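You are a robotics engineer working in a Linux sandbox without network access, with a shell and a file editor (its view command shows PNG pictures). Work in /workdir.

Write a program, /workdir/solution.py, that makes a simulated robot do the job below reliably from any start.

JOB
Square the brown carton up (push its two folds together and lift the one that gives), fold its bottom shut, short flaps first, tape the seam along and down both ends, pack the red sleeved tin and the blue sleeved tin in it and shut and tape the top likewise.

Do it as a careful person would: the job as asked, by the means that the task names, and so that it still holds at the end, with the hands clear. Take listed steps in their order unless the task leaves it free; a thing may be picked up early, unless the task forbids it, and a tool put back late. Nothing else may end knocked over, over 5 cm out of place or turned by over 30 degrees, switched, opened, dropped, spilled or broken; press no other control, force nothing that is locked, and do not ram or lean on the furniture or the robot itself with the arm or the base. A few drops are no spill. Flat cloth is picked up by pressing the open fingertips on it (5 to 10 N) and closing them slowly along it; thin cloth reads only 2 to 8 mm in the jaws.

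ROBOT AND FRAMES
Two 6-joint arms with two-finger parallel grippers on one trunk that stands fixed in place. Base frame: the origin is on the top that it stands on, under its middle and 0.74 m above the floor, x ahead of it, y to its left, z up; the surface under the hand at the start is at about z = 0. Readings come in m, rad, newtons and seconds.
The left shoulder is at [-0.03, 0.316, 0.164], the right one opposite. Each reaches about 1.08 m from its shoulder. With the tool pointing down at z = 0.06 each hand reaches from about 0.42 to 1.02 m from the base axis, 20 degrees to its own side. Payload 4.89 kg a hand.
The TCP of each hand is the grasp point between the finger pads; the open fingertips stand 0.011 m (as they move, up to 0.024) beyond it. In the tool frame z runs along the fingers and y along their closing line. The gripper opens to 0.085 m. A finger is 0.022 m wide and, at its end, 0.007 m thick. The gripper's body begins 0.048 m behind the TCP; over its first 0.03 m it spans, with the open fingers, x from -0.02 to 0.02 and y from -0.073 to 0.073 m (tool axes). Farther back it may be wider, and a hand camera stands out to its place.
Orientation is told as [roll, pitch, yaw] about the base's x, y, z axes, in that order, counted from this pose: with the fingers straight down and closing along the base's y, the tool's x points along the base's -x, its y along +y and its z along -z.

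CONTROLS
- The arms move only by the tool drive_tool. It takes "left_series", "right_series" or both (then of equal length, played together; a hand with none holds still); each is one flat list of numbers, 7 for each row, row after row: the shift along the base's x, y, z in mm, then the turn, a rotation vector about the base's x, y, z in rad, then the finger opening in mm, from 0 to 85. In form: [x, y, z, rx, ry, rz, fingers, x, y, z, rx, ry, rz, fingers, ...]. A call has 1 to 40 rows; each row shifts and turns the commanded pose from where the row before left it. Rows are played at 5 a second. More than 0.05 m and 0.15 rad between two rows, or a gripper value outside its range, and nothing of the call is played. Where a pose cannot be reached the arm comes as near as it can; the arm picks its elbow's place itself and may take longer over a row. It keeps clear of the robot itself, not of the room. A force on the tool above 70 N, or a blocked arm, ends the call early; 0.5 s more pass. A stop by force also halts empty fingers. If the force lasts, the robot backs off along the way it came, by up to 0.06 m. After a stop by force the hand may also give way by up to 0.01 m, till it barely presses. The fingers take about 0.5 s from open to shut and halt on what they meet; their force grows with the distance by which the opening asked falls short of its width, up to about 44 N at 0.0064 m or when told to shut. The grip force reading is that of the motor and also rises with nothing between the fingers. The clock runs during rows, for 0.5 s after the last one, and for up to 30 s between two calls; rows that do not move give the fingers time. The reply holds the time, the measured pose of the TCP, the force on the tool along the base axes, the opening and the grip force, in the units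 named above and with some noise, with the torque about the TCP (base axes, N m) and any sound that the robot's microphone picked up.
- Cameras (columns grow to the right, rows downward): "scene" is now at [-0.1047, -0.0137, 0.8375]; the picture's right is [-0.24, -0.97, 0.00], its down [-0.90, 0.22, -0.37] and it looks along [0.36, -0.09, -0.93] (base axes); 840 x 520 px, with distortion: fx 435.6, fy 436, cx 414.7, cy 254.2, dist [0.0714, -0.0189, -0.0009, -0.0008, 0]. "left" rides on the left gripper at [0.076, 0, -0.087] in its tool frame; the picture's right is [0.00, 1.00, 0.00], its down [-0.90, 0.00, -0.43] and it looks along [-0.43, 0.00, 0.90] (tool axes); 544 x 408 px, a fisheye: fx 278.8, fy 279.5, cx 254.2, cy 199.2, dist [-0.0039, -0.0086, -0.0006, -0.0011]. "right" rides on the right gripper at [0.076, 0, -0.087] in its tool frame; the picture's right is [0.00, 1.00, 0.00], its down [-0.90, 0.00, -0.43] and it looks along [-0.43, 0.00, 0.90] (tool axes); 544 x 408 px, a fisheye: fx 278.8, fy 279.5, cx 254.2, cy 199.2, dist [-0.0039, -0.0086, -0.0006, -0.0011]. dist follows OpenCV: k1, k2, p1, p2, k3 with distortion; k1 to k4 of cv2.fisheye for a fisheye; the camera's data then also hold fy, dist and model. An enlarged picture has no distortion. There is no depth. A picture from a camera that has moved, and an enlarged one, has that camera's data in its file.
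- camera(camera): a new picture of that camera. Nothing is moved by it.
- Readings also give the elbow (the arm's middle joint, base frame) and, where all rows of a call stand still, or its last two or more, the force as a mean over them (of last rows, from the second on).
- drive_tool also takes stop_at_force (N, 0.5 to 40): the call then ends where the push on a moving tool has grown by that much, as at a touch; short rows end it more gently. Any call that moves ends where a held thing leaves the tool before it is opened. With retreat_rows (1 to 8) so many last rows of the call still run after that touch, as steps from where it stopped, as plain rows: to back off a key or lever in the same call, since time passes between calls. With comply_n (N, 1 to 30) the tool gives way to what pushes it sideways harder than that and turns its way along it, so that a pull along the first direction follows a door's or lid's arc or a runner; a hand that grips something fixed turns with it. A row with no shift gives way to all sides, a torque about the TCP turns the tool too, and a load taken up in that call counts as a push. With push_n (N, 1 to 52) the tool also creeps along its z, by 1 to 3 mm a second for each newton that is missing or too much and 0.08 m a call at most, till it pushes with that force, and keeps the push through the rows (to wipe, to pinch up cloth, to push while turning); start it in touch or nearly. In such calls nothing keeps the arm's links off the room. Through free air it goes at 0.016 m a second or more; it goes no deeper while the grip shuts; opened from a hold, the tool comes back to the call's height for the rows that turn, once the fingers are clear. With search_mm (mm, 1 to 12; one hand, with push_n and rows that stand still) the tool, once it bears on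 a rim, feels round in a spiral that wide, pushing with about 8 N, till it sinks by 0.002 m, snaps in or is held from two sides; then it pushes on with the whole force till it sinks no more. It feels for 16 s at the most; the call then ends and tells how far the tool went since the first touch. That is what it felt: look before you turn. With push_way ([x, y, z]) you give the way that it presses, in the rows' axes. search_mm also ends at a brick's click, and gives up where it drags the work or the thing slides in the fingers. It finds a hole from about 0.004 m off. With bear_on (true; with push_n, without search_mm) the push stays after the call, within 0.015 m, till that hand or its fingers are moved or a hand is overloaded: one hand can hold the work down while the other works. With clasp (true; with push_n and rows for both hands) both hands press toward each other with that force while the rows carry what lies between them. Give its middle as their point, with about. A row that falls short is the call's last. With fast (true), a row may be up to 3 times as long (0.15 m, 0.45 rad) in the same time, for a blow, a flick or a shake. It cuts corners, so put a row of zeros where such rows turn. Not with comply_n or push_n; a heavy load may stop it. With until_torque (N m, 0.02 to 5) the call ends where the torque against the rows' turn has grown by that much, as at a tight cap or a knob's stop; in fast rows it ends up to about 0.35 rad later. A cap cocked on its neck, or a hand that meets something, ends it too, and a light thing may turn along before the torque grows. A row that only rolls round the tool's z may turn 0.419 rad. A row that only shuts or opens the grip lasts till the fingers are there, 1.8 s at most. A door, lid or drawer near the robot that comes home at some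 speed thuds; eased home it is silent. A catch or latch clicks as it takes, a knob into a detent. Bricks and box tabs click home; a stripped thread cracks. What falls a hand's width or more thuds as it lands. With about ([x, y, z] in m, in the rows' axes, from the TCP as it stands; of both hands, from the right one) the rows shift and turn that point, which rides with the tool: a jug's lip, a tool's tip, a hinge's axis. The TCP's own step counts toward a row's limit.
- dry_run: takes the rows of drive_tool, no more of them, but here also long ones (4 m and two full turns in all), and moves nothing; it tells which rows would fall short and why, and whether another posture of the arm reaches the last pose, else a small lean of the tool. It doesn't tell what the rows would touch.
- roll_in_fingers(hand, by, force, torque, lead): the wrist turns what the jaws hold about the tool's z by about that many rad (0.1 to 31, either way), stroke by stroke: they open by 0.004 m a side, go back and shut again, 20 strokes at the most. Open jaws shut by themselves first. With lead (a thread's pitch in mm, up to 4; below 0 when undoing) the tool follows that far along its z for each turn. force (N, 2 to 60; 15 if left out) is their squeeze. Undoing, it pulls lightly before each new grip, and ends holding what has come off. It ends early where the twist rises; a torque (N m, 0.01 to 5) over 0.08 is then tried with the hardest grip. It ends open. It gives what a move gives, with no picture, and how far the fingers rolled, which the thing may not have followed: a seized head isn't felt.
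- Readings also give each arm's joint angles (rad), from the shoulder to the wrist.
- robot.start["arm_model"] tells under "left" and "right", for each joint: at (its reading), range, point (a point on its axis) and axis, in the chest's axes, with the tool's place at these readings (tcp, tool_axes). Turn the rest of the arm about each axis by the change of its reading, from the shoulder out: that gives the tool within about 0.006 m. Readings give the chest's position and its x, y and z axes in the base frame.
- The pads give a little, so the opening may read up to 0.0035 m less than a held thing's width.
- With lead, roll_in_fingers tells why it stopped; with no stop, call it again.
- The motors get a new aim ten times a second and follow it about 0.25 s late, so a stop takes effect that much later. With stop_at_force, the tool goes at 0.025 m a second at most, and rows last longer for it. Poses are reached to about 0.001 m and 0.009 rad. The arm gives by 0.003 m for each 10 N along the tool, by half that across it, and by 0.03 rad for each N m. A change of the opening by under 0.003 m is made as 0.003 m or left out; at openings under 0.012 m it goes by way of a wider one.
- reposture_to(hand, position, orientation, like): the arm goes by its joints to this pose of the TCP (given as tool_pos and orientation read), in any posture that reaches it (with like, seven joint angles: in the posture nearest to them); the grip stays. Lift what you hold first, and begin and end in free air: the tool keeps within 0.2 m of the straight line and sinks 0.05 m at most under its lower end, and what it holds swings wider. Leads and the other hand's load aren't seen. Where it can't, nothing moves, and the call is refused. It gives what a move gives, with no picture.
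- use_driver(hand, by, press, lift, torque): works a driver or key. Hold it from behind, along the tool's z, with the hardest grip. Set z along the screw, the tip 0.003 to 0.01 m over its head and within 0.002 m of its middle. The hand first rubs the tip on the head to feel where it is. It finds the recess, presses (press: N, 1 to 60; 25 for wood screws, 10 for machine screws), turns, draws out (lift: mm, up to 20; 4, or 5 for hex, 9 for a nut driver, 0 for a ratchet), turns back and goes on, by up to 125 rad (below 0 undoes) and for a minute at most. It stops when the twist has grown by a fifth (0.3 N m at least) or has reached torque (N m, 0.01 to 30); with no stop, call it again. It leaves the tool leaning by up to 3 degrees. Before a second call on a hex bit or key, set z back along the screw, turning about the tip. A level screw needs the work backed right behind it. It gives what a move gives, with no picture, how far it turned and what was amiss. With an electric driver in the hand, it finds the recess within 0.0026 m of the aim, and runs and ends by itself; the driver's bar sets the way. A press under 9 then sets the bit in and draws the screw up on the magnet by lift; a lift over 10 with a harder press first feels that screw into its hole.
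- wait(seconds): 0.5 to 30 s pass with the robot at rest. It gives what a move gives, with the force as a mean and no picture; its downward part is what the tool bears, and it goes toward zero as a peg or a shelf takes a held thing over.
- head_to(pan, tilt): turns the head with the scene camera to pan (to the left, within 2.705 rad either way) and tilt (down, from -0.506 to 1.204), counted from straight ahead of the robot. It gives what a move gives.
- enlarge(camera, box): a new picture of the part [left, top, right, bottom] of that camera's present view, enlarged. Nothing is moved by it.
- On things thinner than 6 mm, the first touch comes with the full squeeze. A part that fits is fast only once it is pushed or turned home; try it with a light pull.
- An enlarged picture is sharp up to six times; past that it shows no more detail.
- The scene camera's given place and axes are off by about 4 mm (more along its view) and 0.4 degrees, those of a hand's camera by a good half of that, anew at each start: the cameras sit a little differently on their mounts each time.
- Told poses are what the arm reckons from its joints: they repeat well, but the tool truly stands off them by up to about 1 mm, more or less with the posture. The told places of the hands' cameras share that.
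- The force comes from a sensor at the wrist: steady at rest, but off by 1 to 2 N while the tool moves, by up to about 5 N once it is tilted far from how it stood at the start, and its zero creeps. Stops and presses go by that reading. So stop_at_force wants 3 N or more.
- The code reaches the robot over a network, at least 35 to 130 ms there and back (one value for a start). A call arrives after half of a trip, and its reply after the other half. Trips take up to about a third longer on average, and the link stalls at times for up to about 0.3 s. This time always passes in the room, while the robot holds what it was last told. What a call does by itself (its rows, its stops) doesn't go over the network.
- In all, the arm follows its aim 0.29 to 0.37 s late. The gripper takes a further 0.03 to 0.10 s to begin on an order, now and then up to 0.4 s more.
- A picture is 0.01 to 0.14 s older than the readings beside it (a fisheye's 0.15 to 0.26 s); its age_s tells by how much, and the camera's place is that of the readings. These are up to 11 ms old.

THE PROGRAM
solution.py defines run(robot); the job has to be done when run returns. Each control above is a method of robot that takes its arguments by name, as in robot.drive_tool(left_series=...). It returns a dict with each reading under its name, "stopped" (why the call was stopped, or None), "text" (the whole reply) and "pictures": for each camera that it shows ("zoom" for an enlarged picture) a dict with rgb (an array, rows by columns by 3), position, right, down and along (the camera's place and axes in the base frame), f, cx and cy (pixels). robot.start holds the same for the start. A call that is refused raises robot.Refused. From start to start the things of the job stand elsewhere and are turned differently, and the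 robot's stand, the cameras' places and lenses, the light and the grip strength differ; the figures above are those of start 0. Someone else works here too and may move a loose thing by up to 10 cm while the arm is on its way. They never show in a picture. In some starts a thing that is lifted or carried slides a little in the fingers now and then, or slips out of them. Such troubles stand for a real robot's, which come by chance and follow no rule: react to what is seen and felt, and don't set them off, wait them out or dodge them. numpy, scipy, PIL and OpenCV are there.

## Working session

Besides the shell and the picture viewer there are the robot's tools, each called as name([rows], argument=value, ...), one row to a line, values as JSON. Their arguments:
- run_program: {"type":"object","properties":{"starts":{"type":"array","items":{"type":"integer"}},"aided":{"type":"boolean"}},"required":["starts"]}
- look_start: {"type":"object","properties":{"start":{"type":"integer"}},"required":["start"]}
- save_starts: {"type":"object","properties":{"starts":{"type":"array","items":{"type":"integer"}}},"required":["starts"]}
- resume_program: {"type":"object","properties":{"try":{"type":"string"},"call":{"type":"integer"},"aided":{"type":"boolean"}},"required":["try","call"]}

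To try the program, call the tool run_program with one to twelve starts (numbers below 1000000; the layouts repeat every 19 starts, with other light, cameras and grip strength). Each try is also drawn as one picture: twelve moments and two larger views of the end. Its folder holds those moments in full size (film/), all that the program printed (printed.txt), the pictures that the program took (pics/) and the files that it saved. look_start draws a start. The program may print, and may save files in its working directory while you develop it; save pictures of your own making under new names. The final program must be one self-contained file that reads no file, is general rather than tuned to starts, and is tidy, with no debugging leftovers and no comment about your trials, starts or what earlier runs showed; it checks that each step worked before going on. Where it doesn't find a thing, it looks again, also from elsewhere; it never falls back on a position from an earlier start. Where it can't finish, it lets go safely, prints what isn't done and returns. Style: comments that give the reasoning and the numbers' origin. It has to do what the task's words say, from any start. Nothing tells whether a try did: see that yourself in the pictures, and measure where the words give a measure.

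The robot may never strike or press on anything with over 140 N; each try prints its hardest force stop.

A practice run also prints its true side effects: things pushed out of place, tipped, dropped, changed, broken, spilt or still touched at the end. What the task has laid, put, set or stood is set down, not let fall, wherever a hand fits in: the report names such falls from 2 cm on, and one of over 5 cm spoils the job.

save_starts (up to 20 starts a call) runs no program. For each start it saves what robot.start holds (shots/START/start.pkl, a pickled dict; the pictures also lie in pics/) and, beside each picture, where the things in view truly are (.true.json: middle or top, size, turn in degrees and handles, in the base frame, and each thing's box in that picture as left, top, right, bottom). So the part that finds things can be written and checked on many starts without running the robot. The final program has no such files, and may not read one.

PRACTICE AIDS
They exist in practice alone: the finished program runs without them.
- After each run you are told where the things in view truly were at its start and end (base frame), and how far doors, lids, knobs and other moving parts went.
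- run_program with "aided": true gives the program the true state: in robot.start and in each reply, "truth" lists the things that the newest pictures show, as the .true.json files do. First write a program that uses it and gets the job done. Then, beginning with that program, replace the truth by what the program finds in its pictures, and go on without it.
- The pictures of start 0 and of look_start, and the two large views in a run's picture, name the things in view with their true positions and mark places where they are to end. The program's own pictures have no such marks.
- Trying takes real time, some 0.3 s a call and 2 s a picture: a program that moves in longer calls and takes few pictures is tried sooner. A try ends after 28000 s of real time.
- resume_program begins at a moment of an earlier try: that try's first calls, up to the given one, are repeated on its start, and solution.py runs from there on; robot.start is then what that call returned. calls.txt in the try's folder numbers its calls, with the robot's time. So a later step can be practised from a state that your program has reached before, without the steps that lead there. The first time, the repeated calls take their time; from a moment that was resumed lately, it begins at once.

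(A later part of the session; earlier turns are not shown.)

run_program(starts=[304,305,306,307,308,309,310,311,312,313,314,315])

```text
start 304: the program ran to its end; ended at 1282 s after 448 calls; force stops 0; side effects: none; picture: runs/090_start304/film.png
truly, at the start (base frame, m): brown carton middle [0.188, -0.232, 0.002], turned -116.0 degrees; red sleeved tin middle [0.139, 0.017, 0.021], turned -73.0 degrees; brown carton inside top [0.148, -0.212, 0.079], turned -116.0 degrees; blue sleeved tin middle [0.326, 0.025, 0.021], turned -56.0 degrees; leaflet middle [0.551, -0.326, 0.133], turned -90.0 degrees; red tape gun middle [0.21, -0.597, 0.029], turned -13.0 degrees; brown carton back top flap middle [0.202, -0.405, 0.011], turned to 0.0 degrees (shut 90.0, open 0.0); round pie tin middle [0.565, 0.055, 0.023], turned -90.0 degrees; brown carton front top flap middle [0.268, -0.271, 0.002], turned to 0.0 degrees (shut 90.0, open 0.0); brown carton left top flap middle [0.276, -0.247, 0.008], turned to 0.0 degrees (shut 90.0, open 0.0); brown carton back wall middle [0.122, -0.366, 0.011], turned to 178.0 degrees (shut 90.0, open 0.0); round pie tin middle [0.57, -0.65, 0.023], turned -90.0 degrees; end handle middle [0.375, 0.157, 0.009], turned -90.0 degrees; brown carton left wall middle [0.199, -0.209, 0.008], turned to 2.0 degrees (shut 90.0, open 0.0); round pie tin middle [0.57, 0.18, 0.023], turned -90.0 degrees; thumb nut middle [0.274, 0.145, 0.018], turned -90.0 degrees
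truly, at the end (base frame, m): brown carton middle [0.252, 0.039, 0.052], turned 42.0 degrees
truly, parts that move: brown carton back top flap turns from 90 (shut) to 0 (open) degrees: 0 at the start, -4.3 to 90.3 on the way, 90.2 at the end; brown carton front top flap turns from 90 (shut) to 0 (open) degrees: 0 at the start, -5.6 to 90.3 on the way, 90.3 at the end; brown carton left top flap turns from 90 (shut) to 0 (open) degrees: 0 at the start, 0 to 116.4 on the way, 90 at the end; brown carton back wall turns from 90 (shut) to 0 (open) degrees: 178 at the start, 45 to 178 on the way, 90.7 at the end; brown carton left wall turns from 90 (shut) to 0 (open) degrees: 2 at the start, 2 to 135 on the way, 89.3 at the end; brown carton left bottom flap turns from 90 (shut) to 0 (open) degrees: 0 at the start, 0 to 118 on the way, 89.7 at the end; brown carton front bottom flap turns from 90 (shut) to 0 (open) degrees: 0 at the start, -8.2 to 90.3 on the way, 90 at the end; brown carton back bottom flap turns from 90 (shut) to 0 (open) degrees: 0 at the start, -5.4 to 90.3 on the way, 90 at the end
Done: square the carton.
Done: stand it bottom up.
Done: fold the bottom's short flaps.
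Done: fold the bottom's long flaps.
Done: tape the bottom.
Done: turn the box over.
Done: pack the red tin.
Done: pack the blue tin.
Letting go and looking again: the carton is not where it was.
Done: fold the top's short flaps.
Done: fold the top's long flaps.
Done: tape the top.
Done: put the tape gun back.

start 305: the program ran to its end; ended at 1093 s after 386 calls; force stops 0; side effects: none; picture: runs/090_start305/film.png
truly, at the start (base frame, m): brown carton middle [0.305, 0.1, 0.002], turned -83.0 degrees; red sleeved tin middle [0.218, 0.287, 0.021], turned -137.0 degrees; brown carton inside top [0.261, 0.094, 0.079], turned -83.0 degrees; blue sleeved tin middle [0.439, 0.297, 0.021], turned -126.0 degrees; leaflet middle [0.578, -0.007, 0.133], turned -95.0 degrees; leaflet middle [0.597, 0.75, 0.133], turned -90.0 degrees; flat strap middle [0.418, 0.75, 0.015], turned -90.0 degrees; flat strap middle [0.466, 0.75, 0.015], turned -90.0 degrees; tack pin middle [0.324, 0.495, 0.025], turned -90.0 degrees; brown carton back top flap middle [0.411, -0.038, 0.011], turned to 0.0 degrees (shut 90.0, open 0.0); brown carton front top flap middle [0.393, 0.111, 0.002], turned to 0.0 degrees (shut 90.0, open 0.0); end handle middle [0.425, 0.482, 0.009], turned -90.0 degrees; brown carton left top flap middle [0.386, 0.135, 0.008], turned to 0.0 degrees (shut 90.0, open 0.0); tack pin middle [0.281, 0.495, 0.025], turned -90.0 degrees; tack pin middle [0.324, 0.45, 0.025], turned -90.0 degrees; brown carton back wall middle [0.323, -0.049, 0.011], turned to 178.0 degrees (shut 90.0, open 0.0)
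truly, at the end (base frame, m): brown carton middle [0.242, 0.049, 0.052], turned 43.0 degrees
truly, parts that move: brown carton back top flap turns from 90 (shut) to 0 (open) degrees: 0 at the start, -5.4 to 90.3 on the way, 90.1 at the end; brown carton front top flap turns from 90 (shut) to 0 (open) degrees: 0 at the start, -5.2 to 90.3 on the way, 90.3 at the end; brown carton left top flap turns from 90 (shut) to 0 (open) degrees: 0 at the start, 0 to 115.4 on the way, 90 at the end; brown carton back wall turns from 90 (shut) to 0 (open) degrees: 178 at the start, 45 to 178 on the way, 90.4 at the end; brown carton left bottom flap turns from 90 (shut) to 0 (open) degrees: 0 at the start, 0 to 118.4 on the way, 89.7 at the end; brown carton left wall turns from 90 (shut) to 0 (open) degrees: 2 at the start, 2 to 135 on the way, 89.6 at the end; brown carton front bottom flap turns from 90 (shut) to 0 (open) degrees: 0 at the start, 0 to 90.3 on the way, 90 at the end; brown carton back bottom flap turns from 90 (shut) to 0 (open) degrees: 0 at the start, 0 to 90.3 on the way, 90 at the end
Done: square the carton.
Done: stand it bottom up.
Done: fold the bottom's short flaps.
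Done: fold the bottom's long flaps.
Done: tape the bottom.
Done: turn the box over.
Done: pack the red tin.
Done: pack the blue tin.
Done: fold the top's short flaps.
Done: fold the top's long flaps.
Done: tape the top.
Done: put the tape gun back.

start 306: the program ran to its end; ended at 26 s after 14 calls; force stops 0; side effects: none; picture: runs/090_start306/film.png
truly, at the start (base frame, m): red sleeved tin middle [0.213, -0.409, 0.021], turned -15.0 degrees; brown carton inside top [0.135, -0.673, 0.079], turned -44.0 degrees; blue sleeved tin middle [0.483, -0.457, 0.021], turned -83.0 degrees; leaflet middle [0.597, 0.05, 0.133], turned -90.0 degrees; flat strap middle [0.466, 0.05, 0.015], turned -90.0 degrees; flat strap middle [0.418, 0.05, 0.015], turned -90.0 degrees; end handle middle [0.425, -0.218, 0.009], turned -90.0 degrees; tack pin middle [0.324, -0.205, 0.025], turned -90.0 degrees; red tape gun middle [0.268, -0.961, 0.029], turned 17.0 degrees; tack pin middle [0.281, -0.205, 0.025], turned -90.0 degrees; tack pin middle [0.324, -0.25, 0.025], turned -90.0 degrees; brown carton back bottom flap middle [0.212, -0.809, 0.011], turned to 0.0 degrees (shut 90.0, open 0.0); tack pin middle [0.281, -0.25, 0.025], turned -90.0 degrees; end handle middle [0.425, -0.293, 0.009], turned -90.0 degrees; tack pin middle [0.238, -0.205, 0.025], turned -90.0 degrees; round pie tin middle [0.62, -0.27, 0.023], turned -90.0 degrees
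truly, at the end (base frame, m): brown carton middle [0.166, -0.641, 0.002], turned -44.0 degrees; red sleeved tin middle [0.213, -0.409, 0.021], turned -15.0 degrees; brown carton inside top [0.135, -0.673, 0.079], turned -44.0 degrees; blue sleeved tin middle [0.483, -0.457, 0.021], turned -83.0 degrees
truly, parts that move: brown carton back bottom flap turns from 90 (shut) to 0 (open) degrees: 0 at the start, 0 to 0 on the way, 0 at the end; brown carton back wall turns from 90 (shut) to 0 (open) degrees: 178 at the start, 178 to 178 on the way, 178 at the end
Giving up: no room to tape the box. Not done: square the carton, stand it bottom up, fold the bottom's short flaps, fold the bottom's long flaps, tape the bottom, turn the box over, pack the red tin, pack the blue tin, fold the top's short flaps, fold the top's long flaps, tape the top, put the tape gun back.

start 307: the program ran to its end; ended at 1120 s after 411 calls; force stops 0; side effects: none; picture: runs/090_start307/film.png
truly, at the start (base frame, m): brown carton middle [0.202, -0.074, 0.002], turned -111.0 degrees; red sleeved tin middle [0.172, 0.115, 0.021], turned 73.0 degrees; brown carton inside top [0.16, -0.058, 0.079], turned -111.0 degrees; blue sleeved tin middle [0.394, 0.057, 0.021], turned -152.0 degrees; leaflet middle [0.596, -0.189, 0.133], turned -88.0 degrees; round pie tin middle [0.615, 0.155, 0.023], turned -90.0 degrees; round pie tin middle [0.62, 0.28, 0.023], turned -90.0 degrees; brown carton front top flap middle [0.285, -0.106, 0.002], turned to 0.0 degrees (shut 90.0, open 0.0); end handle middle [0.425, 0.257, 0.009], turned -90.0 degrees; brown carton left top flap middle [0.29, -0.081, 0.008], turned to 0.0 degrees (shut 90.0, open 0.0);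 brown carton back top flap middle [0.231, -0.246, 0.011], turned to 0.0 degrees (shut 90.0, open 0.0); end handle middle [0.425, 0.332, 0.009], turned -90.0 degrees; thumb nut middle [0.324, 0.245, 0.018], turned -90.0 degrees; tack pin middle [0.324, 0.3, 0.025], turned -90.0 degrees; tack pin middle [0.324, 0.345, 0.025], turned -90.0 degrees; thumb nut middle [0.281, 0.245, 0.018], turned -90.0 degrees
truly, at the end (base frame, m): brown carton middle [0.247, 0.052, 0.052], turned 42.0 degrees
truly, parts that move: brown carton front top flap turns from 90 (shut) to 0 (open) degrees: 0 at the start, 0 to 90.3 on the way, 90.1 at the end; brown carton left top flap turns from 90 (shut) to 0 (open) degrees: 0 at the start, 0 to 114.9 on the way, 90 at the end; brown carton back top flap turns from 90 (shut) to 0 (open) degrees: 0 at the start, 0 to 90.3 on the way, 90.3 at the end; brown carton left wall turns from 90 (shut) to 0 (open) degrees: 2 at the start, 2 to 135 on the way, 89.8 at the end; brown carton left bottom flap turns from 90 (shut) to 0 (open) degrees: 0 at the start, 0 to 117.9 on the way, 89.7 at the end; brown carton front bottom flap turns from 90 (shut) to 0 (open) degrees: 0 at the start, 0 to 90.3 on the way, 90 at the end; brown carton back wall turns from 90 (shut) to 0 (open) degrees: 178 at the start, 45 to 178 on the way, 90.2 at the end; brown carton back bottom flap turns from 90 (shut) to 0 (open) degrees: 0 at the start, 0 to 90.3 on the way, 90 at the end
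Letting go and looking again: a move was stopped (stopped in row 7 (left hand): the force on the tool changed by as much as was asked; the commanded pose now lies on the row's line, as far along as the tool got).
Done: square the carton.
Done: stand it bottom up.
Done: fold the bottom's short flaps.
Done: fold the bottom's long flaps.
Done: tape the bottom.
Done: turn the box over.
Done: pack the red tin.
Done: pack the blue tin.
Done: fold the top's short flaps.
Done: fold the top's long flaps.
Done: tape the top.
Done: put the tape gun back.

start 308: the program ran to its end; ended at 1398 s after 520 calls; force stops 0; side effects: none; picture: runs/090_start308/film.png
truly, at the start (base frame, m): brown carton middle [0.212, -0.233, 0.002], turned -58.0 degrees; red sleeved tin middle [0.155, -0.039, 0.021], turned 139.0 degrees; brown carton inside top [0.174, -0.257, 0.079], turned -58.0 degrees; blue sleeved tin middle [0.411, -0.003, 0.021], turned -76.0 degrees; red tape gun middle [0.258, -0.601, 0.029], turned 30.0 degrees; thumb nut middle [0.324, 0.095, 0.018], turned -90.0 degrees; thumb nut middle [0.281, 0.095, 0.018], turned -90.0 degrees; end handle middle [0.425, 0.107, 0.009], turned -90.0 degrees; tack pin middle [0.324, 0.15, 0.025], turned -90.0 degrees; brown carton left top flap middle [0.271, -0.167, 0.008], turned to 0.0 degrees (shut 90.0, open 0.0); thumb nut middle [0.238, 0.095, 0.018], turned -90.0 degrees; brown carton front top flap middle [0.287, -0.187, 0.002], turned to 0.0 degrees (shut 90.0, open 0.0); tack pin middle [0.281, 0.15, 0.025], turned -90.0 degrees; tack pin middle [0.238, 0.15, 0.025], turned -90.0 degrees; tack pin middle [0.324, 0.195, 0.025], turned -90.0 degrees; thumb nut middle [0.195, 0.095, 0.018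], turned -90.0 degrees
truly, at the end (base frame, m): brown carton middle [0.276, -0.014, 0.052], turned 42.0 degrees; brown carton inside top [0.327, -0.071, 0.008], turned 42.0 degrees
truly, parts that move: brown carton left top flap turns from 90 (shut) to 0 (open) degrees: 0 at the start, 0 to 116 on the way, 90 at the end; brown carton front top flap turns from 90 (shut) to 0 (open) degrees: 0 at the start, -5.7 to 90.3 on the way, 90.3 at the end; brown carton left wall turns from 90 (shut) to 0 (open) degrees: 2 at the start, 2 to 134.1 on the way, 88.8 at the end; brown carton left bottom flap turns from 90 (shut) to 0 (open) degrees: 0 at the start, 0 to 116.4 on the way, 89.7 at the end; brown carton front bottom flap turns from 90 (shut) to 0 (open) degrees: 0 at the start, -6 to 90.3 on the way, 90 at the end; brown carton back wall turns from 90 (shut) to 0 (open) degrees: 178 at the start, 45.9 to 178 on the way, 91.2 at the end; brown carton back bottom flap turns from 90 (shut) to 0 (open) degrees: 0 at the start, -5.4 to 90.3 on the way, 90 at the end; brown carton back top flap turns from 90 (shut) to 0 (open) degrees: 0 at the start, -4 to 90.3 on the way, 90.3 at the end
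Letting go and looking again: a move was stopped (stopped in row 4 (left hand): the held thing left the tool; the commanded pose is now the measured one).
Done: square the carton.
Done: stand it bottom up.
Done: fold the bottom's short flaps.
Done: fold the bottom's long flaps.
Letting go and looking again: a move was stopped (stopped in row 4 (left hand): the held thing left the tool; the commanded pose is now the measured one).
Done: tape the bottom.
Done: turn the box over.
Done: pack the red tin.
Done: pack the blue tin.
Done: fold the top's short flaps.
Done: fold the top's long flaps.
Letting go and looking again: the left hand found nothing to press on.
Done: tape the top.
Done: put the tape gun back.

start 309: the program ran to its end; ended at 1307 s after 457 calls; force stops 0; side effects: none; picture: runs/090_start309/film.png
truly, at the start (base frame, m): brown carton middle [0.309, -0.267, 0.002], turned -92.0 degrees; red sleeved tin middle [0.299, -0.048, 0.021], turned 4.0 degrees; brown carton inside top [0.265, -0.265, 0.079], turned -92.0 degrees; blue sleeved tin middle [0.429, 0.0, 0.021], turned -70.0 degrees; round pie tin middle [0.62, -0.7, 0.023], turned -90.0 degrees; leaflet middle [0.532, -0.359, 0.133], turned -91.0 degrees; round pie tin middle [0.615, 0.005, 0.023], turned -90.0 degrees; end handle middle [0.425, 0.107, 0.009], turned -90.0 degrees; thumb nut middle [0.324, 0.095, 0.018], turned -90.0 degrees; brown carton left top flap middle [0.395, -0.245, 0.008], turned to 0.0 degrees (shut 90.0, open 0.0); brown carton right top flap middle [0.387, -0.445, 0.004], turned to -0.0 degrees (shut 90.0, open 0.0); brown carton back top flap middle [0.392, -0.42, 0.011], turned to 0.0 degrees (shut 90.0, open 0.0); tack pin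 middle [0.324, 0.15, 0.025], turned -90.0 degrees; thumb nut middle [0.281, 0.095, 0.018], turned -90.0 degrees; round pie tin middle [0.62, 0.13, 0.023], turned -90.0 degrees; end handle middle [0.425, 0.182, 0.009], turned -90.0 degrees
truly, at the end (base frame, m): brown carton middle [0.282, -0.018, 0.052], turned 43.0 degrees; brown carton inside top [0.335, -0.074, 0.008], turned 43.0 degrees
truly, parts that move: brown carton left top flap turns from 90 (shut) to 0 (open) degrees: 0 at the start, 0 to 115.2 on the way, 90 at the end; brown carton right top flap turns from 90 (shut) to 0 (open) degrees: -0 at the start, -0 to 114.6 on the way, 90 at the end; brown carton back top flap turns from 90 (shut) to 0 (open) degrees: 0 at the start, -4.5 to 90.3 on the way, 90.3 at the end; brown carton left wall turns from 90 (shut) to 0 (open) degrees: 2 at the start, 2 to 135 on the way, 88.8 at the end; brown carton left bottom flap turns from 90 (shut) to 0 (open) degrees: 0 at the start, 0 to 117.2 on the way, 89.7 at the end; brown carton front bottom flap turns from 90 (shut) to 0 (open) degrees: 0 at the start, -6.1 to 90.3 on the way, 90 at the end; brown carton front top flap turns from 90 (shut) to 0 (open) degrees: 0 at the start, -5.1 to 90.3 on the way, 90.3 at the end; brown carton back wall turns from 90 (shut) to 0 (open) degrees: 178 at the start, 45 to 178 on the way, 91.2 at the end
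Done: square the carton.
Done: stand it bottom up.
Done: fold the bottom's short flaps.
Done: fold the bottom's long flaps.
Done: tape the bottom.
Done: turn the box over.
Done: pack the red tin.
Done: pack the blue tin.
Done: fold the top's short flaps.
Done: fold the top's long flaps.
Done: tape the top.
Done: put the tape gun back.

start 310: the program ran to its end; ended at 1218 s after 429 calls; force stops 0; side effects: none; picture: runs/090_start310/film.png
truly, at the start (base frame, m): red sleeved tin middle [0.2, -0.065, 0.021], turned 18.0 degrees; brown carton inside top [0.081, -0.289, 0.079], turned -7.0 degrees; blue sleeved tin middle [0.432, -0.045, 0.021], turned 35.0 degrees; round pie tin middle [0.565, -0.045, 0.023], turned -90.0 degrees; leaflet middle [0.54, -0.413, 0.133], turned -88.0 degrees; round pie tin middle [0.57, 0.08, 0.023], turned -90.0 degrees; end handle middle [0.375, 0.057, 0.009], turned -90.0 degrees; end handle middle [0.375, 0.132, 0.009], turned -90.0 degrees; thumb nut middle [0.274, 0.045, 0.018], turned -90.0 degrees; tack pin middle [0.274, 0.1, 0.025], turned -90.0 degrees; red tape gun middle [0.193, -0.611, 0.029], turned 26.0 degrees; thumb nut middle [0.231, 0.045, 0.018], turned -90.0 degrees; tack pin middle [0.274, 0.145, 0.025], turned -90.0 degrees; tack pin middle [0.231, 0.1, 0.025], turned -90.0 degrees; brown carton back top flap middle [0.245, -0.173, 0.011], turned to 0.0 degrees (shut 90.0, open 0.0); round pie tin middle [0.57, -0.75, 0.023], turned -90.0 degrees
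truly, at the end (base frame, m): brown carton middle [0.263, -0.069, 0.052], turned 52.0 degrees
truly, parts that move: brown carton back top flap turns from 90 (shut) to 0 (open) degrees: 0 at the start, -2.3 to 90.3 on the way, 90.3 at the end; brown carton back wall turns from 90 (shut) to 0 (open) degrees: 178 at the start, 45 to 178 on the way, 89.9 at the end; brown carton right top flap turns from 90 (shut) to 0 (open) degrees: -0 at the start, -0 to 114.3 on the way, 90 at the end; brown carton left top flap turns from 90 (shut) to 0 (open) degrees: 0 at the start, 0 to 115.8 on the way, 90 at the end; brown carton front top flap turns from 90 (shut) to 0 (open) degrees: 0 at the start, -0.6 to 90.3 on the way, 90.3 at the end; brown carton left wall turns from 90 (shut) to 0 (open) degrees: 2 at the start, 2 to 135 on the way, 90.1 at the end; brown carton back bottom flap turns from 90 (shut) to 0 (open) degrees: 0 at the start, 0 to 90.3 on the way, 90 at the end; brown carton front bottom flap turns from 90 (shut) to 0 (open) degrees: 0 at the start, 0 to 90.3 on the way, 90 at the end
Done: square the carton.
Done: stand it bottom up.
Done: fold the bottom's short flaps.
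Done: fold the bottom's long flaps.
Done: tape the bottom.
Done: turn the box over.
Done: pack the red tin.
Done: pack the blue tin.
Done: fold the top's short flaps.
Done: fold the top's long flaps.
Done: tape the top.
Done: put the tape gun back.

start 311: the program ran to its end; ended at 794 s after 321 calls; force stops 0; side effects: none; picture: runs/090_start311/film.png
truly, at the start (base frame, m): brown carton middle [0.333, -0.222, 0.002], turned -128.0 degrees; red sleeved tin middle [0.107, -0.09, 0.021], turned -79.0 degrees; brown carton inside top [0.298, -0.195, 0.079], turned -128.0 degrees; blue sleeved tin middle [0.416, -0.023, 0.021], turned -165.0 degrees; red tape gun middle [0.236, -0.634, 0.029], turned 24.0 degrees; leaflet middle [0.586, -0.37, 0.133], turned -91.0 degrees; round pie tin middle [0.615, 0.005, 0.023], turned -90.0 degrees; round pie tin middle [0.62, -0.7, 0.023], turned -90.0 degrees; brown carton back top flap middle [0.312, -0.395, 0.011], turned to 0.0 degrees (shut 90.0, open 0.0); round pie tin middle [0.62, 0.13, 0.023], turned -90.0 degrees; end handle middle [0.425, 0.107, 0.009], turned -90.0 degrees; brown carton back wall middle [0.242, -0.34, 0.011], turned to 178.0 degrees (shut 90.0, open 0.0); brown carton front top flap middle [0.404, -0.276, 0.002], turned to 0.0 degrees (shut 90.0, open 0.0); thumb nut middle [0.324, 0.095, 0.018], turned -90.0 degrees; end handle middle [0.425, 0.182, 0.009], turned -90.0 degrees; brown carton left top flap middle [0.416, -0.254, 0.008], turned to 0.0 degrees (shut 90.0, open 0.0)
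truly, at the end (base frame, m): brown carton middle [0.282, -0.02, 0.052], turned 45.0 degrees; red sleeved tin middle [0.101, -0.117, 0.021], turned -45.0 degrees; brown carton inside top [0.336, -0.075, 0.008], turned 45.0 degrees; blue sleeved tin middle [0.101, 0.111, 0.021], turned -180.0 degrees; brown carton left top flap middle [0.264, -0.146, 0.137], turned to 0.1 degrees (shut 90.0, open 0.0)
truly, parts that move: brown carton back top flap turns from 90 (shut) to 0 (open) degrees: 0 at the start, 0 to 1.5 on the way, 0.3 at the end; brown carton back wall turns from 90 (shut) to 0 (open) degrees: 178 at the start, 45 to 178 on the way, 90.6 at the end; brown carton front top flap turns from 90 (shut) to 0 (open) degrees: 0 at the start, -0.1 to 2.8 on the way, 1.2 at the end; brown carton left top flap turns from 90 (shut) to 0 (open) degrees: 0 at the start, 0 to 0.2 on the way, 0.1 at the end; brown carton left bottom flap turns from 90 (shut) to 0 (open) degrees: 0 at the start, 0 to 117.9 on the way, 89.9 at the end; brown carton left wall turns from 90 (shut) to 0 (open) degrees: 2 at the start, 2 to 135 on the way, 89.4 at the end; brown carton front bottom flap turns from 90 (shut) to 0 (open) degrees: 0 at the start, -2.6 to 90.3 on the way, 90.2 at the end; brown carton back bottom flap turns from 90 (shut) to 0 (open) degrees: 0 at the start, 0 to 90.3 on the way, 90.1 at the end
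Letting go and looking again: the red tin is not where it was.
Letting go and looking again: the red tin is not where it was.
Done: square the carton.
Done: stand it bottom up.
Done: fold the bottom's short flaps.
Done: fold the bottom's long flaps.
Done: tape the bottom.
Done: turn the box over.
Letting go and looking again: the left arm has no room to work on the red tin.
Letting go and looking again: the left arm has no room to work on the red tin.
Letting go and looking again: the left arm has no room to work on the red tin.
Letting go and looking again: the left arm has no room to work on the red tin.
Letting go and looking again: the left arm has no room to work on the red tin.
Letting go and looking again: the left arm has no room to work on the red tin.
Giving up: it did not work in 6 tries. Not done: pack the red tin, pack the blue tin, fold the top's short flaps, fold the top's long flaps, tape the top, put the tape gun back.

start 312: the program ran to its end; ended at 1105 s after 423 calls; force stops 0; side effects: none; picture: runs/090_start312/film.png
truly, at the start (base frame, m): brown carton middle [0.235, -0.269, 0.002], turned -87.0 degrees; red sleeved tin middle [0.125, -0.041, 0.021], turned -175.0 degrees; brown carton inside top [0.19, -0.271, 0.079], turned -87.0 degrees; blue sleeved tin middle [0.311, -0.03, 0.021], turned 39.0 degrees; red tape gun middle [0.234, -0.621, 0.029], turned 30.0 degrees; round pie tin middle [0.615, 0.005, 0.023], turned -90.0 degrees; round pie tin middle [0.62, -0.7, 0.023], turned -90.0 degrees; end handle middle [0.425, 0.107, 0.009], turned -90.0 degrees; thumb nut middle [0.324, 0.095, 0.018], turned -90.0 degrees; brown carton right top flap middle [0.329, -0.439, 0.004], turned to -0.0 degrees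 (shut 90.0, open 0.0); leaflet middle [0.579, -0.367, 0.133], turned -88.0 degrees; brown carton back top flap middle [0.331, -0.414, 0.011], turned to 0.0 degrees (shut 90.0, open 0.0); brown carton left top flap middle [0.319, -0.239, 0.008], turned to 0.0 degrees (shut 90.0, open 0.0); thumb nut middle [0.281, 0.095, 0.018], turned -90.0 degrees; tack pin middle [0.324, 0.15, 0.025], turned -90.0 degrees; round pie tin middle [0.62, 0.13, 0.023], turned -90.0 degrees
truly, at the end (base frame, m): brown carton middle [0.284, -0.019, 0.052], turned 43.0 degrees; brown carton inside top [0.336, -0.075, 0.008], turned 43.0 degrees
truly, parts that move: brown carton right top flap turns from 90 (shut) to 0 (open) degrees: -0 at the start, -0 to 115.2 on the way, 90 at the end; brown carton back top flap turns from 90 (shut) to 0 (open) degrees: 0 at the start, -5.4 to 90.3 on the way, 90.2 at the end; brown carton left top flap turns from 90 (shut) to 0 (open) degrees: 0 at the start, 0 to 115.4 on the way, 90 at the end; brown carton left wall turns from 90 (shut) to 0 (open) degrees: 2 at the start, 2 to 135 on the way, 89.4 at the end; brown carton left bottom flap turns from 90 (shut) to 0 (open) degrees: 0 at the start, 0 to 117.9 on the way, 89.7 at the end; brown carton front bottom flap turns from 90 (shut) to 0 (open) degrees: 0 at the start, -0.2 to 90.3 on the way, 90 at the end; brown carton front top flap turns from 90 (shut) to 0 (open) degrees: 0 at the start, -5.8 to 90.3 on the way, 90.3 at the end; brown carton back wall turns from 90 (shut) to 0 (open) degrees: 178 at the start, 45 to 178 on the way, 90.6 at the end
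Done: square the carton.
Done: stand it bottom up.
Done: fold the bottom's short flaps.
Done: fold the bottom's long flaps.
Done: tape the bottom.
Done: turn the box over.
Done: pack the red tin.
Done: pack the blue tin.
Done: fold the top's short flaps.
Done: fold the top's long flaps.
Done: tape the top.
Done: put the tape gun back.

start 313: the program ran to its end; ended at 1110 s after 404 calls; force stops 0; side effects: none; picture: runs/090_start313/film.png
truly, at the start (base frame, m): brown carton middle [0.322, -0.069, 0.002], turned -99.0 degrees; red sleeved tin middle [0.17, 0.149, 0.021], turned -48.0 degrees; brown carton inside top [0.278, -0.062, 0.079], turned -99.0 degrees; blue sleeved tin middle [0.371, 0.124, 0.021], turned -124.0 degrees; leaflet middle [0.587, -0.079, 0.133], turned -91.0 degrees; brown carton back top flap middle [0.387, -0.231, 0.011], turned to 0.0 degrees (shut 90.0, open 0.0); brown carton front top flap middle [0.41, -0.082, 0.002], turned to 0.0 degrees (shut 90.0, open 0.0); brown carton left top flap middle [0.41, -0.057, 0.008], turned to 0.0 degrees (shut 90.0, open 0.0); round pie tin middle [0.615, 0.205, 0.023], turned -90.0 degrees; brown carton back wall middle [0.3, -0.217, 0.011], turned to 178.0 degrees (shut 90.0, open 0.0); round pie tin middle [0.62, 0.33, 0.023], turned -90.0 degrees; end handle middle [0.425, 0.307, 0.009], turned -90.0 degrees; brown carton left wall middle [0.326, -0.044, 0.008], turned to 2.0 degrees (shut 90.0, open 0.0); red tape gun middle [0.371, -0.438, 0.029], turned 11.0 degrees; thumb nut middle [0.324, 0.295, 0.018], turned -90.0 degrees; end handle middle [0.425, 0.382, 0.009], turned -90.0 degrees
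truly, at the end (base frame, m): brown carton middle [0.245, 0.048, 0.052], turned 42.0 degrees
truly, parts that move: brown carton back top flap turns from 90 (shut) to 0 (open) degrees: 0 at the start, 0 to 90.3 on the way, 90.3 at the end; brown carton front top flap turns from 90 (shut) to 0 (open) degrees: 0 at the start, -1 to 90.3 on the way, 90.2 at the end; brown carton left top flap turns from 90 (shut) to 0 (open) degrees: 0 at the start, 0 to 115.7 on the way, 90 at the end; brown carton back wall turns from 90 (shut) to 0 (open) degrees: 178 at the start, 45 to 178 on the way, 91.2 at the end; brown carton left wall turns from 90 (shut) to 0 (open) degrees: 2 at the start, 2 to 135 on the way, 88.8 at the end; brown carton left bottom flap turns from 90 (shut) to 0 (open) degrees: 0 at the start, 0 to 116.4 on the way, 89.7 at the end; brown carton front bottom flap turns from 90 (shut) to 0 (open) degrees: 0 at the start, -0.2 to 90.3 on the way, 90 at the end; brown carton back bottom flap turns from 90 (shut) to 0 (open) degrees: 0 at the start, 0 to 90.3 on the way, 90 at the end
Done: square the carton.
Done: stand it bottom up.
Done: fold the bottom's short flaps.
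Done: fold the bottom's long flaps.
Done: tape the bottom.
Done: turn the box over.
Done: pack the red tin.
Done: pack the blue tin.
Done: fold the top's short flaps.
Done: fold the top's long flaps.
Done: tape the top.
Done: put the tape gun back.

start 314: the program ran to its end; ended at 1076 s after 400 calls; force stops 0; side effects: none; picture: runs/090_start314/film.png
truly, at the start (base frame, m): brown carton middle [0.331, 0.018, 0.002], turned -94.0 degrees; red sleeved tin middle [0.183, 0.247, 0.021], turned 105.0 degrees; brown carton inside top [0.286, 0.021, 0.079], turned -94.0 degrees; blue sleeved tin middle [0.397, 0.302, 0.021], turned -60.0 degrees; leaflet middle [0.584, -0.051, 0.133], turned -88.0 degrees; brown carton left top flap middle [0.417, 0.038, 0.008], turned to 0.0 degrees (shut 90.0, open 0.0); brown carton front top flap middle [0.419, 0.012, 0.002], turned to 0.0 degrees (shut 90.0, open 0.0); brown carton back top flap middle [0.41, -0.137, 0.011], turned to 0.0 degrees (shut 90.0, open 0.0); brown carton left wall middle [0.332, 0.043, 0.008], turned to 2.0 degrees (shut 90.0, open 0.0); brown carton back wall middle [0.321, -0.132, 0.011], turned to 178.0 degrees (shut 90.0, open 0.0); end handle middle [0.425, 0.407, 0.009], turned -90.0 degrees; round pie tin middle [0.62, 0.43, 0.023], turned -90.0 degrees; end handle middle [0.425, 0.482, 0.009], turned -90.0 degrees; tack pin middle [0.324, 0.45, 0.025], turned -90.0 degrees; tack pin middle [0.324, 0.495, 0.025], turned -90.0 degrees; brown carton left bottom flap middle [0.248, 0.049, 0.008], turned to 0.0 degrees (shut 90.0, open 0.0)
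truly, at the end (base frame, m): brown carton middle [0.235, 0.052, 0.052], turned 45.0 degrees
truly, parts that move: brown carton left top flap turns from 90 (shut) to 0 (open) degrees: 0 at the start, 0 to 114.3 on the way, 90 at the end; brown carton front top flap turns from 90 (shut) to 0 (open) degrees: 0 at the start, -0.2 to 90.3 on the way, 90.3 at the end; brown carton back top flap turns from 90 (shut) to 0 (open) degrees: 0 at the start, -1.2 to 90.3 on the way, 90.3 at the end; brown carton left wall turns from 90 (shut) to 0 (open) degrees: 2 at the start, 2 to 134.6 on the way, 88.8 at the end; brown carton back wall turns from 90 (shut) to 0 (open) degrees: 178 at the start, 45.4 to 178 on the way, 91.2 at the end; brown carton left bottom flap turns from 90 (shut) to 0 (open) degrees: 0 at the start, 0 to 116.1 on the way, 89.7 at the end; brown carton front bottom flap turns from 90 (shut) to 0 (open) degrees: 0 at the start, 0 to 90.3 on the way, 90 at the end; brown carton back bottom flap turns from 90 (shut) to 0 (open) degrees: 0 at the start, 0 to 90.3 on the way, 90 at the end
Done: square the carton.
Done: stand it bottom up.
Done: fold the bottom's short flaps.
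Done: fold the bottom's long flaps.
Done: tape the bottom.
Done: turn the box over.
Done: pack the red tin.
Done: pack the blue tin.
Done: fold the top's short flaps.
Done: fold the top's long flaps.
Done: tape the top.
Done: put the tape gun back.

start 315: the program ran to its end; ended at 1135 s after 422 calls; force stops 0; side effects: none; picture: runs/090_start315/film.png
truly, at the start (base frame, m): brown carton middle [0.248, -0.287, 0.002], turned -74.0 degrees; red sleeved tin middle [0.227, -0.093, 0.021], turned 29.0 degrees; brown carton inside top [0.205, -0.299, 0.079], turned -74.0 degrees; blue sleeved tin middle [0.403, -0.094, 0.021], turned 72.0 degrees; red tape gun middle [0.206, -0.613, 0.029], turned -4.0 degrees; round pie tin middle [0.615, 0.005, 0.023], turned -90.0 degrees; end handle middle [0.425, 0.107, 0.009], turned -90.0 degrees; brown carton left top flap middle [0.323, -0.24, 0.008], turned to 0.0 degrees (shut 90.0, open 0.0); thumb nut middle [0.324, 0.095, 0.018], turned -90.0 degrees; brown carton front top flap middle [0.334, -0.263, 0.002], turned to 0.0 degrees (shut 90.0, open 0.0); leaflet middle [0.59, -0.362, 0.133], turned -90.0 degrees; thumb nut middle [0.281, 0.095, 0.018], turned -90.0 degrees; tack pin middle [0.324, 0.15, 0.025], turned -90.0 degrees; round pie tin middle [0.62, 0.13, 0.023], turned -90.0 degrees; end handle middle [0.425, 0.182, 0.009], turned -90.0 degrees; thumb nut middle [0.238, 0.095, 0.018], turned -90.0 degrees
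truly, at the end (base frame, m): brown carton middle [0.286, -0.019, 0.052], turned 41.0 degrees; brown carton inside top [0.337, -0.076, 0.008], turned 41.0 degrees
truly, parts that move: brown carton left top flap turns from 90 (shut) to 0 (open) degrees: 0 at the start, 0 to 115 on the way, 90 at the end; brown carton front top flap turns from 90 (shut) to 0 (open) degrees: 0 at the start, -5.6 to 90.3 on the way, 90.3 at the end; brown carton left wall turns from 90 (shut) to 0 (open) degrees: 2 at the start, 2 to 134.7 on the way, 89.4 at the end; brown carton left bottom flap turns from 90 (shut) to 0 (open) degrees: 0 at the start, 0 to 117 on the way, 89.7 at the end; brown carton front bottom flap turns from 90 (shut) to 0 (open) degrees: 0 at the start, -0.2 to 90.3 on the way, 90 at the end; brown carton back wall turns from 90 (shut) to 0 (open) degrees: 178 at the start, 45.3 to 178 on the way, 90.6 at the end; brown carton right wall turns from 90 (shut) to 0 (open) degrees: 2 at the start, 2 to 134.7 on the way, 89.4 at the end; brown carton back bottom flap turns from 90 (shut) to 0 (open) degrees: 0 at the start, 0 to 90.3 on the way, 90 at the end
Done: square the carton.
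Done: stand it bottom up.
Done: fold the bottom's short flaps.
Done: fold the bottom's long flaps.
Done: tape the bottom.
Done: turn the box over.
Done: pack the red tin.
Done: pack the blue tin.
Done: fold the top's short flaps.
Done: fold the top's long flaps.
Done: tape the top.
Done: put the tape gun back.
```

View /workdir/runs/090_start311/film.png

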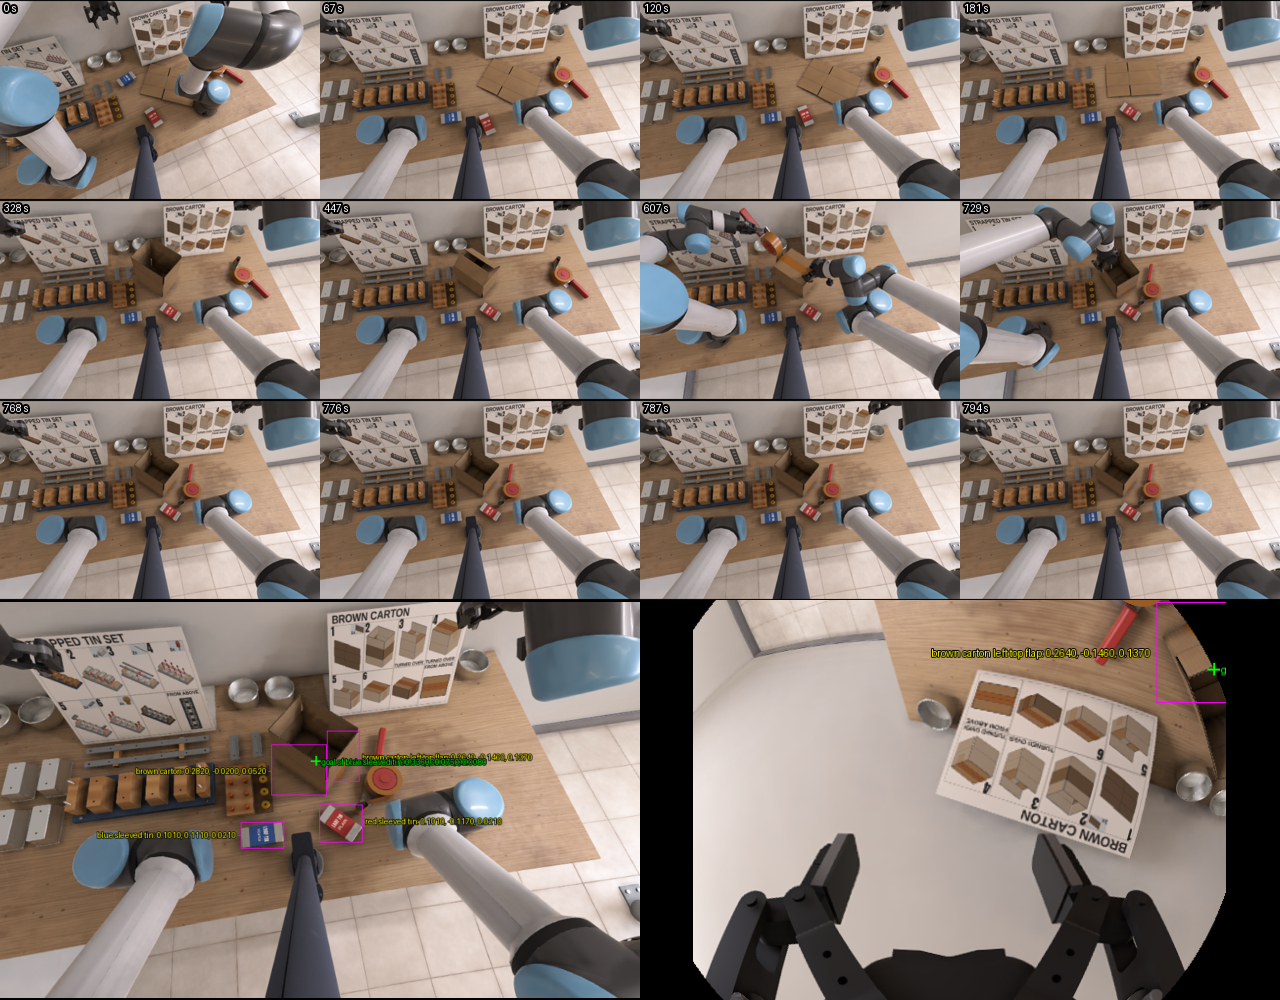

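```bash
cd /workdir; ls runs/090_start306 runs/090_start306/pics; cat runs/090_start306/calls.txt; cat runs/090_start306/pics/$(ls runs/090_start306/pics | grep json | tail -1); cat dev/xlib.py | head -40; cat dev/kmock.py | head -120
```

```text
runs/090_start306:
calls.txt
film
film.png
pics
printed.txt
solution.py

runs/090_start306/pics:
000_left.json
000_left.png
000_right.json
000_right.png
000_scene.json
000_scene.png
007_scene.json
007_scene.png
008_scene.json
008_scene.png
010_scene.json
010_scene.png
011_scene.json
011_scene.png
015_scene.json
015_scene.png
1 1.5 s drive_tool
2 5.4 s drive_tool
3 8.7 s drive_tool
4 10.4 s head_to
5 10.5 s camera
6 10.6 s camera
7 13.9 s head_to
8 14.0 s camera
9 14.6 s camera
10 21.5 s drive_tool
11 23.0 s drive_tool
12 23.1 s camera
13 24.1 s drive_tool
14 25.7 s drive_tool
{"position": [-0.1091, -0.0428, 0.8458], "right": [-0.6443, -0.7648, 0.0], "down": [-0.6664, 0.5614, -0.4907], "along": [0.3753, -0.3161, -0.8713], "f": 420.0, "cx": 414.7, "cy": 254.2, "fy": 420.4, "dist": [0.0714, -0.0189, -0.0009, -0.0008, 0], "model": "radial", "age_s": 0.047}import numpy as np, cv2, time
from scipy.spatial.transform import Rotation as Rot
np.set_printoptions(precision=4,suppress=True,linewidth=200)
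R0=np.diag([-1.,1.,-1.]); Z=np.array([0,0,1.]); X=np.array([1.,0,0]); Y=np.array([0,1.,0])
rad=np.radians
def unit(v): v=np.asarray(v,float); return v/np.linalg.norm(v)
def rot(axis,a): return Rot.from_rotvec(unit(axis)*a).as_matrix()
def T(p,R=np.eye(3)):
    M=np.eye(4); M[:3,:3]=R; M[:3,3]=p; return M
def inv(M): return T(-M[:3,:3].T@M[:3,3],M[:3,:3].T)
def ap(M,p): return np.asarray(p,float)@M[:3,:3].T+M[:3,3]
def frame(z,x):
    z=unit(z); x=unit(np.asarray(x,float)-z*(np.asarray(x,float)@z)); return np.column_stack([x,np.cross(z,x),z])
def down(yaw): return rot(Z,yaw)@R0
def lerp(A,B,s):
    w=Rot.from_matrix(B[:3,:3]@A[:3,:3].T).as_rotvec()
    return T(A[:3,3]+(B[:3,3]-A[:3,3])*s,Rot.from_rotvec(w*s).as_matrix()@A[:3,:3])
def gap(A,B): return np.linalg.norm(A[:3,3]-B[:3,3]),Rot.from_matrix(B[:3,:3]@A[:3,:3].T).magnitude()
class Bot:
    def __init__(s,robot):
        s.robot=robot; s.r=robot.start; s.truth={}; s.load={}; s.boxes={}
        if 'left_tool_pos' not in s.r: s.r=robot.wait(seconds=0.5)
        s.note(s.r)
        s.cmd={h:s.pose(h) for h in('left','right')}
        s.grip={h:min(85,s.r[h+'_grip_width']*1000) for h in s.cmd}
        for h in s.cmd:
            if s.r[h+'_grip_force']>10 or s.grip[h]<2: s.grip[h]=0
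    def note(s,r):
        if 'left_tool_pos' in r: s.r=r
        for t in r.get('truth',[]): s.truth[t['name']]=t
        return r
    def pose(s,h): return T(s.r[h+'_tool_pos'],Rot.from_euler('xyz',s.r[h+'_orientation']).as_matrix()@R0)
    def F(s,h): return np.array(s.r[h+'_wrist_force'])
    def rep(s,tag='',hs=('left','right')):
        o=tag+' t=%.0f'%s.r['time']
        for h in hs:
            o+=' |%s p%s F%s M%s w%.1f'%(h[0],np.round(np.array(s.r[h+'_tool_pos'])*1000).astype(int).tolist(),s.r[h+'_wrist_force'],s.r[h+'_wrist_torque'],s.r[h+'_grip_width']*1000)
        if s.r['stopped']: o+=' STOP '+str(s.r['stopped']).replace('stopped in ','').replace('the force on the tool changed by as much as was asked','force').split('; the commanded')[0]
        ex=[k for k in s.r if not k.startswith(('left_','right_','chest','head','time','text','stopped','pictures','truth','arm_model')) and 'joints allow' not in k]
        for k in ex: o+=' {%s: %s}'%(k,s.r[k])
# kinematic mock of the whole job on true layouts: kmock.py K [K..]
import os,sys,time,pickle,io,contextlib,traceback
sys.path.insert(0,'/workdir/dev')
import lay, xlib
src=''.join(open('/workdir/src/'+f).read() for f in('a_geo.py','b_arm.py','c_things.py','e_job.py'))
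S=type(sys)('S'); exec(compile(src,'SRC','exec'),S.__dict__); import numpy as np
open('/tmp/SRC.py','w').write(src)
def true_map(k):
    dy,dx,th,B=lay.layout(k)
    P=np.stack(list(np.meshgrid(*[S.MAP_LOW[i]+S.MAP_STEP*np.arange(S.MAP_SHAPE[i]) for i in(0,1)],indexing='ij'))+[np.zeros(S.MAP_SHAPE)+0.003],-1)
    d=np.min([xlib.sdf(P,*b) for n,b in B.items()]+[P[...,1]-(dy-0.8),P[...,0]+0.12-dx],0)
    return np.maximum(d,0),{n:[B[n]] for n in('leaf','leaf2','wall')},th
class Rob:
    class Refused(Exception): pass
    def __init__(s,k):
        s.d=pickle.load(open(f'/workdir/shots/{k}/start.pkl','rb')); s.t=0; s.n=0; s.low=[]
        s.q={h:xlib.qof(s.d,h) for h in('left','right')}; s.M={h:xlib.fk(h,s.q[h]) for h in s.q}; s.w={h:0.085 for h in s.q}; s.start=s.reply(); s.held={}
    def reply(s):
        r=dict(s.d,text='',stopped=None,heard='rip snap')
        for h in s.q: r[h+'_tool_pos']=list(s.M[h][:3,3]); r[h+'_orientation']=xlib.rpy(s.M[h]); r[h+'_joint angles']=xlib.q7(s.q[h]); r[h+'_grip_width']=s.w[h]
        return r
    def drive_tool(s,left_series=None,right_series=None,**kw):
        ser={h:np.reshape(v,(-1,7)) for h,v in(('left',left_series),('right',right_series)) if v is not None}; s.n+=1; s.t+=0.6; worst=(9,)
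        for i in range(len(list(ser.values())[0])):
            s.t+=max(0.2,max(np.linalg.norm(v[i,:3]) for v in ser.values())/25*('stop_at_force' in kw))
            for h,v in ser.items():
                assert np.linalg.norm(v[i,:3])<=50 and np.linalg.norm(v[i,3:6])<=0.15 and 0<=v[i,6]<=85,v[i]
                s.M[h]=xlib.T(s.M[h][:3,3]+v[i,:3]/1000,xlib.Rot.from_rotvec(v[i,3:6]).as_matrix()@s.M[h][:3,:3]); s.w[h]=max(v[i,6]/1000,s.held.get(h,0))
                if v[i,6]>0: s.held.pop(h,0)
                q=xlib.ik(h,s.M[h]); c=xlib.clear(h,q,s.q['left' if h=='right' else 'right'],s.w[h])
                if np.abs(q-s.q[h]).max()>0.7: c=(-0.4,'jump%d'%np.abs(q-s.q[h]).argmax())
                s.q[h]=q; worst=min(worst,c+(h,))
        if worst[0]<0: s.low.append((s.step,[f.name for f in traceback.extract_stack() if f.filename=='SRC'][-3:-1],worst))
        return s.reply()
    def wait(s,seconds): s.t+=seconds; return s.reply()
def go(k,seed=None):
    """seed: also move one thing by 10 cm at a random approach"""
    rob=Rob(k); places,bench,clutter=pickle.load(open('/workdir/dev/surv/%d.pkl'%k,'rb')); tall={'bench':bench}
    rng=np.random.default_rng(seed); when=[-1 if seed is None or seed>=1000 else rng.integers(0,24) if seed>=100 else seed]; notes=[]
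    def disturb(name):
        when[0]-=1
        if when[0]!=-1: return
        c=job.cell
        for _ in range(500):
            a=rng.random()*6.283; step=np.array([[0.095*np.cos(a),0.095*np.sin(a),rng.uniform(-20,20)]])
            f0=job.box.frame if name=='box' else job.places[name]; mid=S.pose(S.X*S.FLAT_MIDDLE*(name=='carton')); f=S.shifted(f0@mid,step)[0]@np.linalg.inv(mid)
            pts=job.box.points() if name=='box' else S.CARTON_POINTS if name=='carton' else S.BALLS[name]
            if job.plan.floor_room([f],pts,[name]).min()>0.012:
                notes.append('MOVED %s in "%s" to %s'%(name,rob.step,np.round(f[:2,3],2).tolist()))
                if name=='box': job.set_box(job.box.but(frame=f))
                else: job.set_place(name,f)
                return f
    class Eyes:
        def __init__(s,cell): s.cell=cell
        def survey(s):
            c=s.cell; c.blocks.update(tall); c.clutter=clutter
            c.drive({a:[S.raised(a.aim,0.42-a.aim[2,3])] for a in c.arms}); c.fold_back(*c.arms)
            return places
        def loose_thing(s,name,places,arm):
            job.set_place(name,places[name]); f=disturb(name)
            if f is None: rob.held[arm.side]=0.022 if name=='gun' else 0.057
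            return places[name] if f is None else f
        def grip_on_gun(s,a,g): return g
    rooms={}
    if not hasattr(S.Cell,'begin0'): S.Cell.begin0=S.Cell.begin; S.Cell.grip0=S.Cell.grip; S.Cell.drive0=S.Cell.drive
    def begin(c,*m,**k): rooms[rob.step]=min(rooms.get(rob.step,1),*[x.room for x in m]); S.Cell.begin0(c,*m,**k)
    def grip(c,arm,op):
        fr=traceback.extract_stack()[-2].name
        if op==0 and fr=='pick': rob.held[arm.side]=0.022 if arm.opening<0.06 else 0.057
        if op==0 and fr=='pinch': rob.held[arm.side]=0.0036
        S.Cell.grip0(c,arm,op)
    def drive(c,paths,*a,**k):
        S.Cell.drive0(c,paths,*a,**k); fr=[f for f in traceback.extract_stack() if f.filename=='SRC']
        f=next((f for f in fr if f.name in('clasp','square')),None)
        if f:   # forces as if in touch
            n=drive.count[f.lineno]=drive.count.get(f.lineno,0); line=src.split('\n')[f.lineno-1]
            if 'pair, 2, 3' in line or 'squeeze, -' in line: c.right.force=c.right.force+8*S.unit((c.right.tool-c.left.tool)[:3,3])
    drive.count={}
    S.Cell.begin=begin; S.Cell.grip=grip; S.Cell.drive=drive; S.Eyes=Eyes; S.Cell.press=lambda *a: None
    def check(j):
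        if traceback.extract_stack()[-2].name!='let_go' and disturb('box' if j.box else 'carton') is not None: raise S.Trouble('moved')
    def look(j):
        j.packed|=set(j.missing())
        if seed is not None:   # things end a little off
            if j.box and j.shapes and np.abs(j.box.frame-j.shapes[0].frame).max()>1e-6 or j.box and 'carton' in j.places:
                j.box=j.box.but(frame=S.shifted(j.box.frame,rng.normal(0,[0.004,0.004,1.8])[None])[0])
            elif not j.box and np.abs(j.places['carton']-j.squaring_site).max()<1e-9: j.set_place('carton',S.shifted(j.places['carton'],rng.normal(0,[0.005,0.004,2.5])[None])[0])
        if j.box:
            j.forget('carton'); b=j.box
            if j.shapes and j.shapes[0].folded[2]>max(40,b.folded[2]+5): b=j.shapes[0]
            j.set_box(b)
            if b.folded[2]>80:
                for end in (-1,1):
                    sight=S.apply(S.inverse(b.ground()),np.array([-0.1,-0.01,0.84]))-[end*S.OUTER[0],0,b.top()]
                    if end*sight[0]<S.sin(10)*S.norm(sight):
                        try: m=j.plan.peeking(b,end); j.cell.begin(m); notes.append('peek%d%s'%(end,m.arm.side[0])) if (end,m.arm.side)!=(1,'left') else 0
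                        except S.Trouble: notes.append('nopeek%d'%end)
                j.set_box(S.Box(b.frame,b.shut+(b.upper_end,)))
        j.cell.fold_back(*j.cell.arms)
    S.Job.check_in_place=check; S.Job.notice_move=lambda j: None; S.Job.look_around=look
    if not hasattr(S.Planner,'sliding0'): S.Planner.sliding0=S.Planner.sliding
    def sliding(p,*a):
        r=S.Planner.sliding0(p,*a)
        if not r or len(r)>8: notes.append('gunway%d'%len(r or []))
        return r
    S.Planner.sliding=sliding; S.print=lambda m: notes.append(m[30:-1]) if 'moved' not in m and 'not where' not in m else None
    if not hasattr(S.Job,'lift0'): S.Job.lift0=S.Job.lift
    drops=[seed is not None and seed>=1000 and 1+seed%2]
    def lift(j,arm,name,grip):
        p0=j.places[name]; S.Job.lift0(j,arm,name,grip)
        if traceback.extract_stack()[-2].name!='tape': return
        drops[0]-=1
        if drops[0]: return
        for _ in range(2000):
            f=S.shifted(p0,np.array([[rng.uniform(-0.1,0.28),rng.uniform(-0.15,0.3),rng.uniform(-120,120)]]))[0]
            if j.plan.floor_room([f],S.BALLS['gun']).min()>-0.002: break
        notes.append('DROP %s'%np.round(S.table_place(f),2).tolist()); j.open(arm,0.016); j.set_place('gun',f); raise S.Trouble('moved')
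    S.Job.lift=lift
    if os.environ.get('WHERE'): S.print=lambda m: print(rob.step,m[30:],[(f.name,f.lineno) for f in traceback.extract_tb(sys.exc_info()[2]) if f.filename=='SRC'][1:],flush=True) or (os.environ['WHERE']=='stop' and 'together' not in m and 1/0)
    job=S.Job(rob); job.flaps_clear={1:False,-1:False}; t0=time.time(); out=''; acts=[]; a0=job.attempt
```

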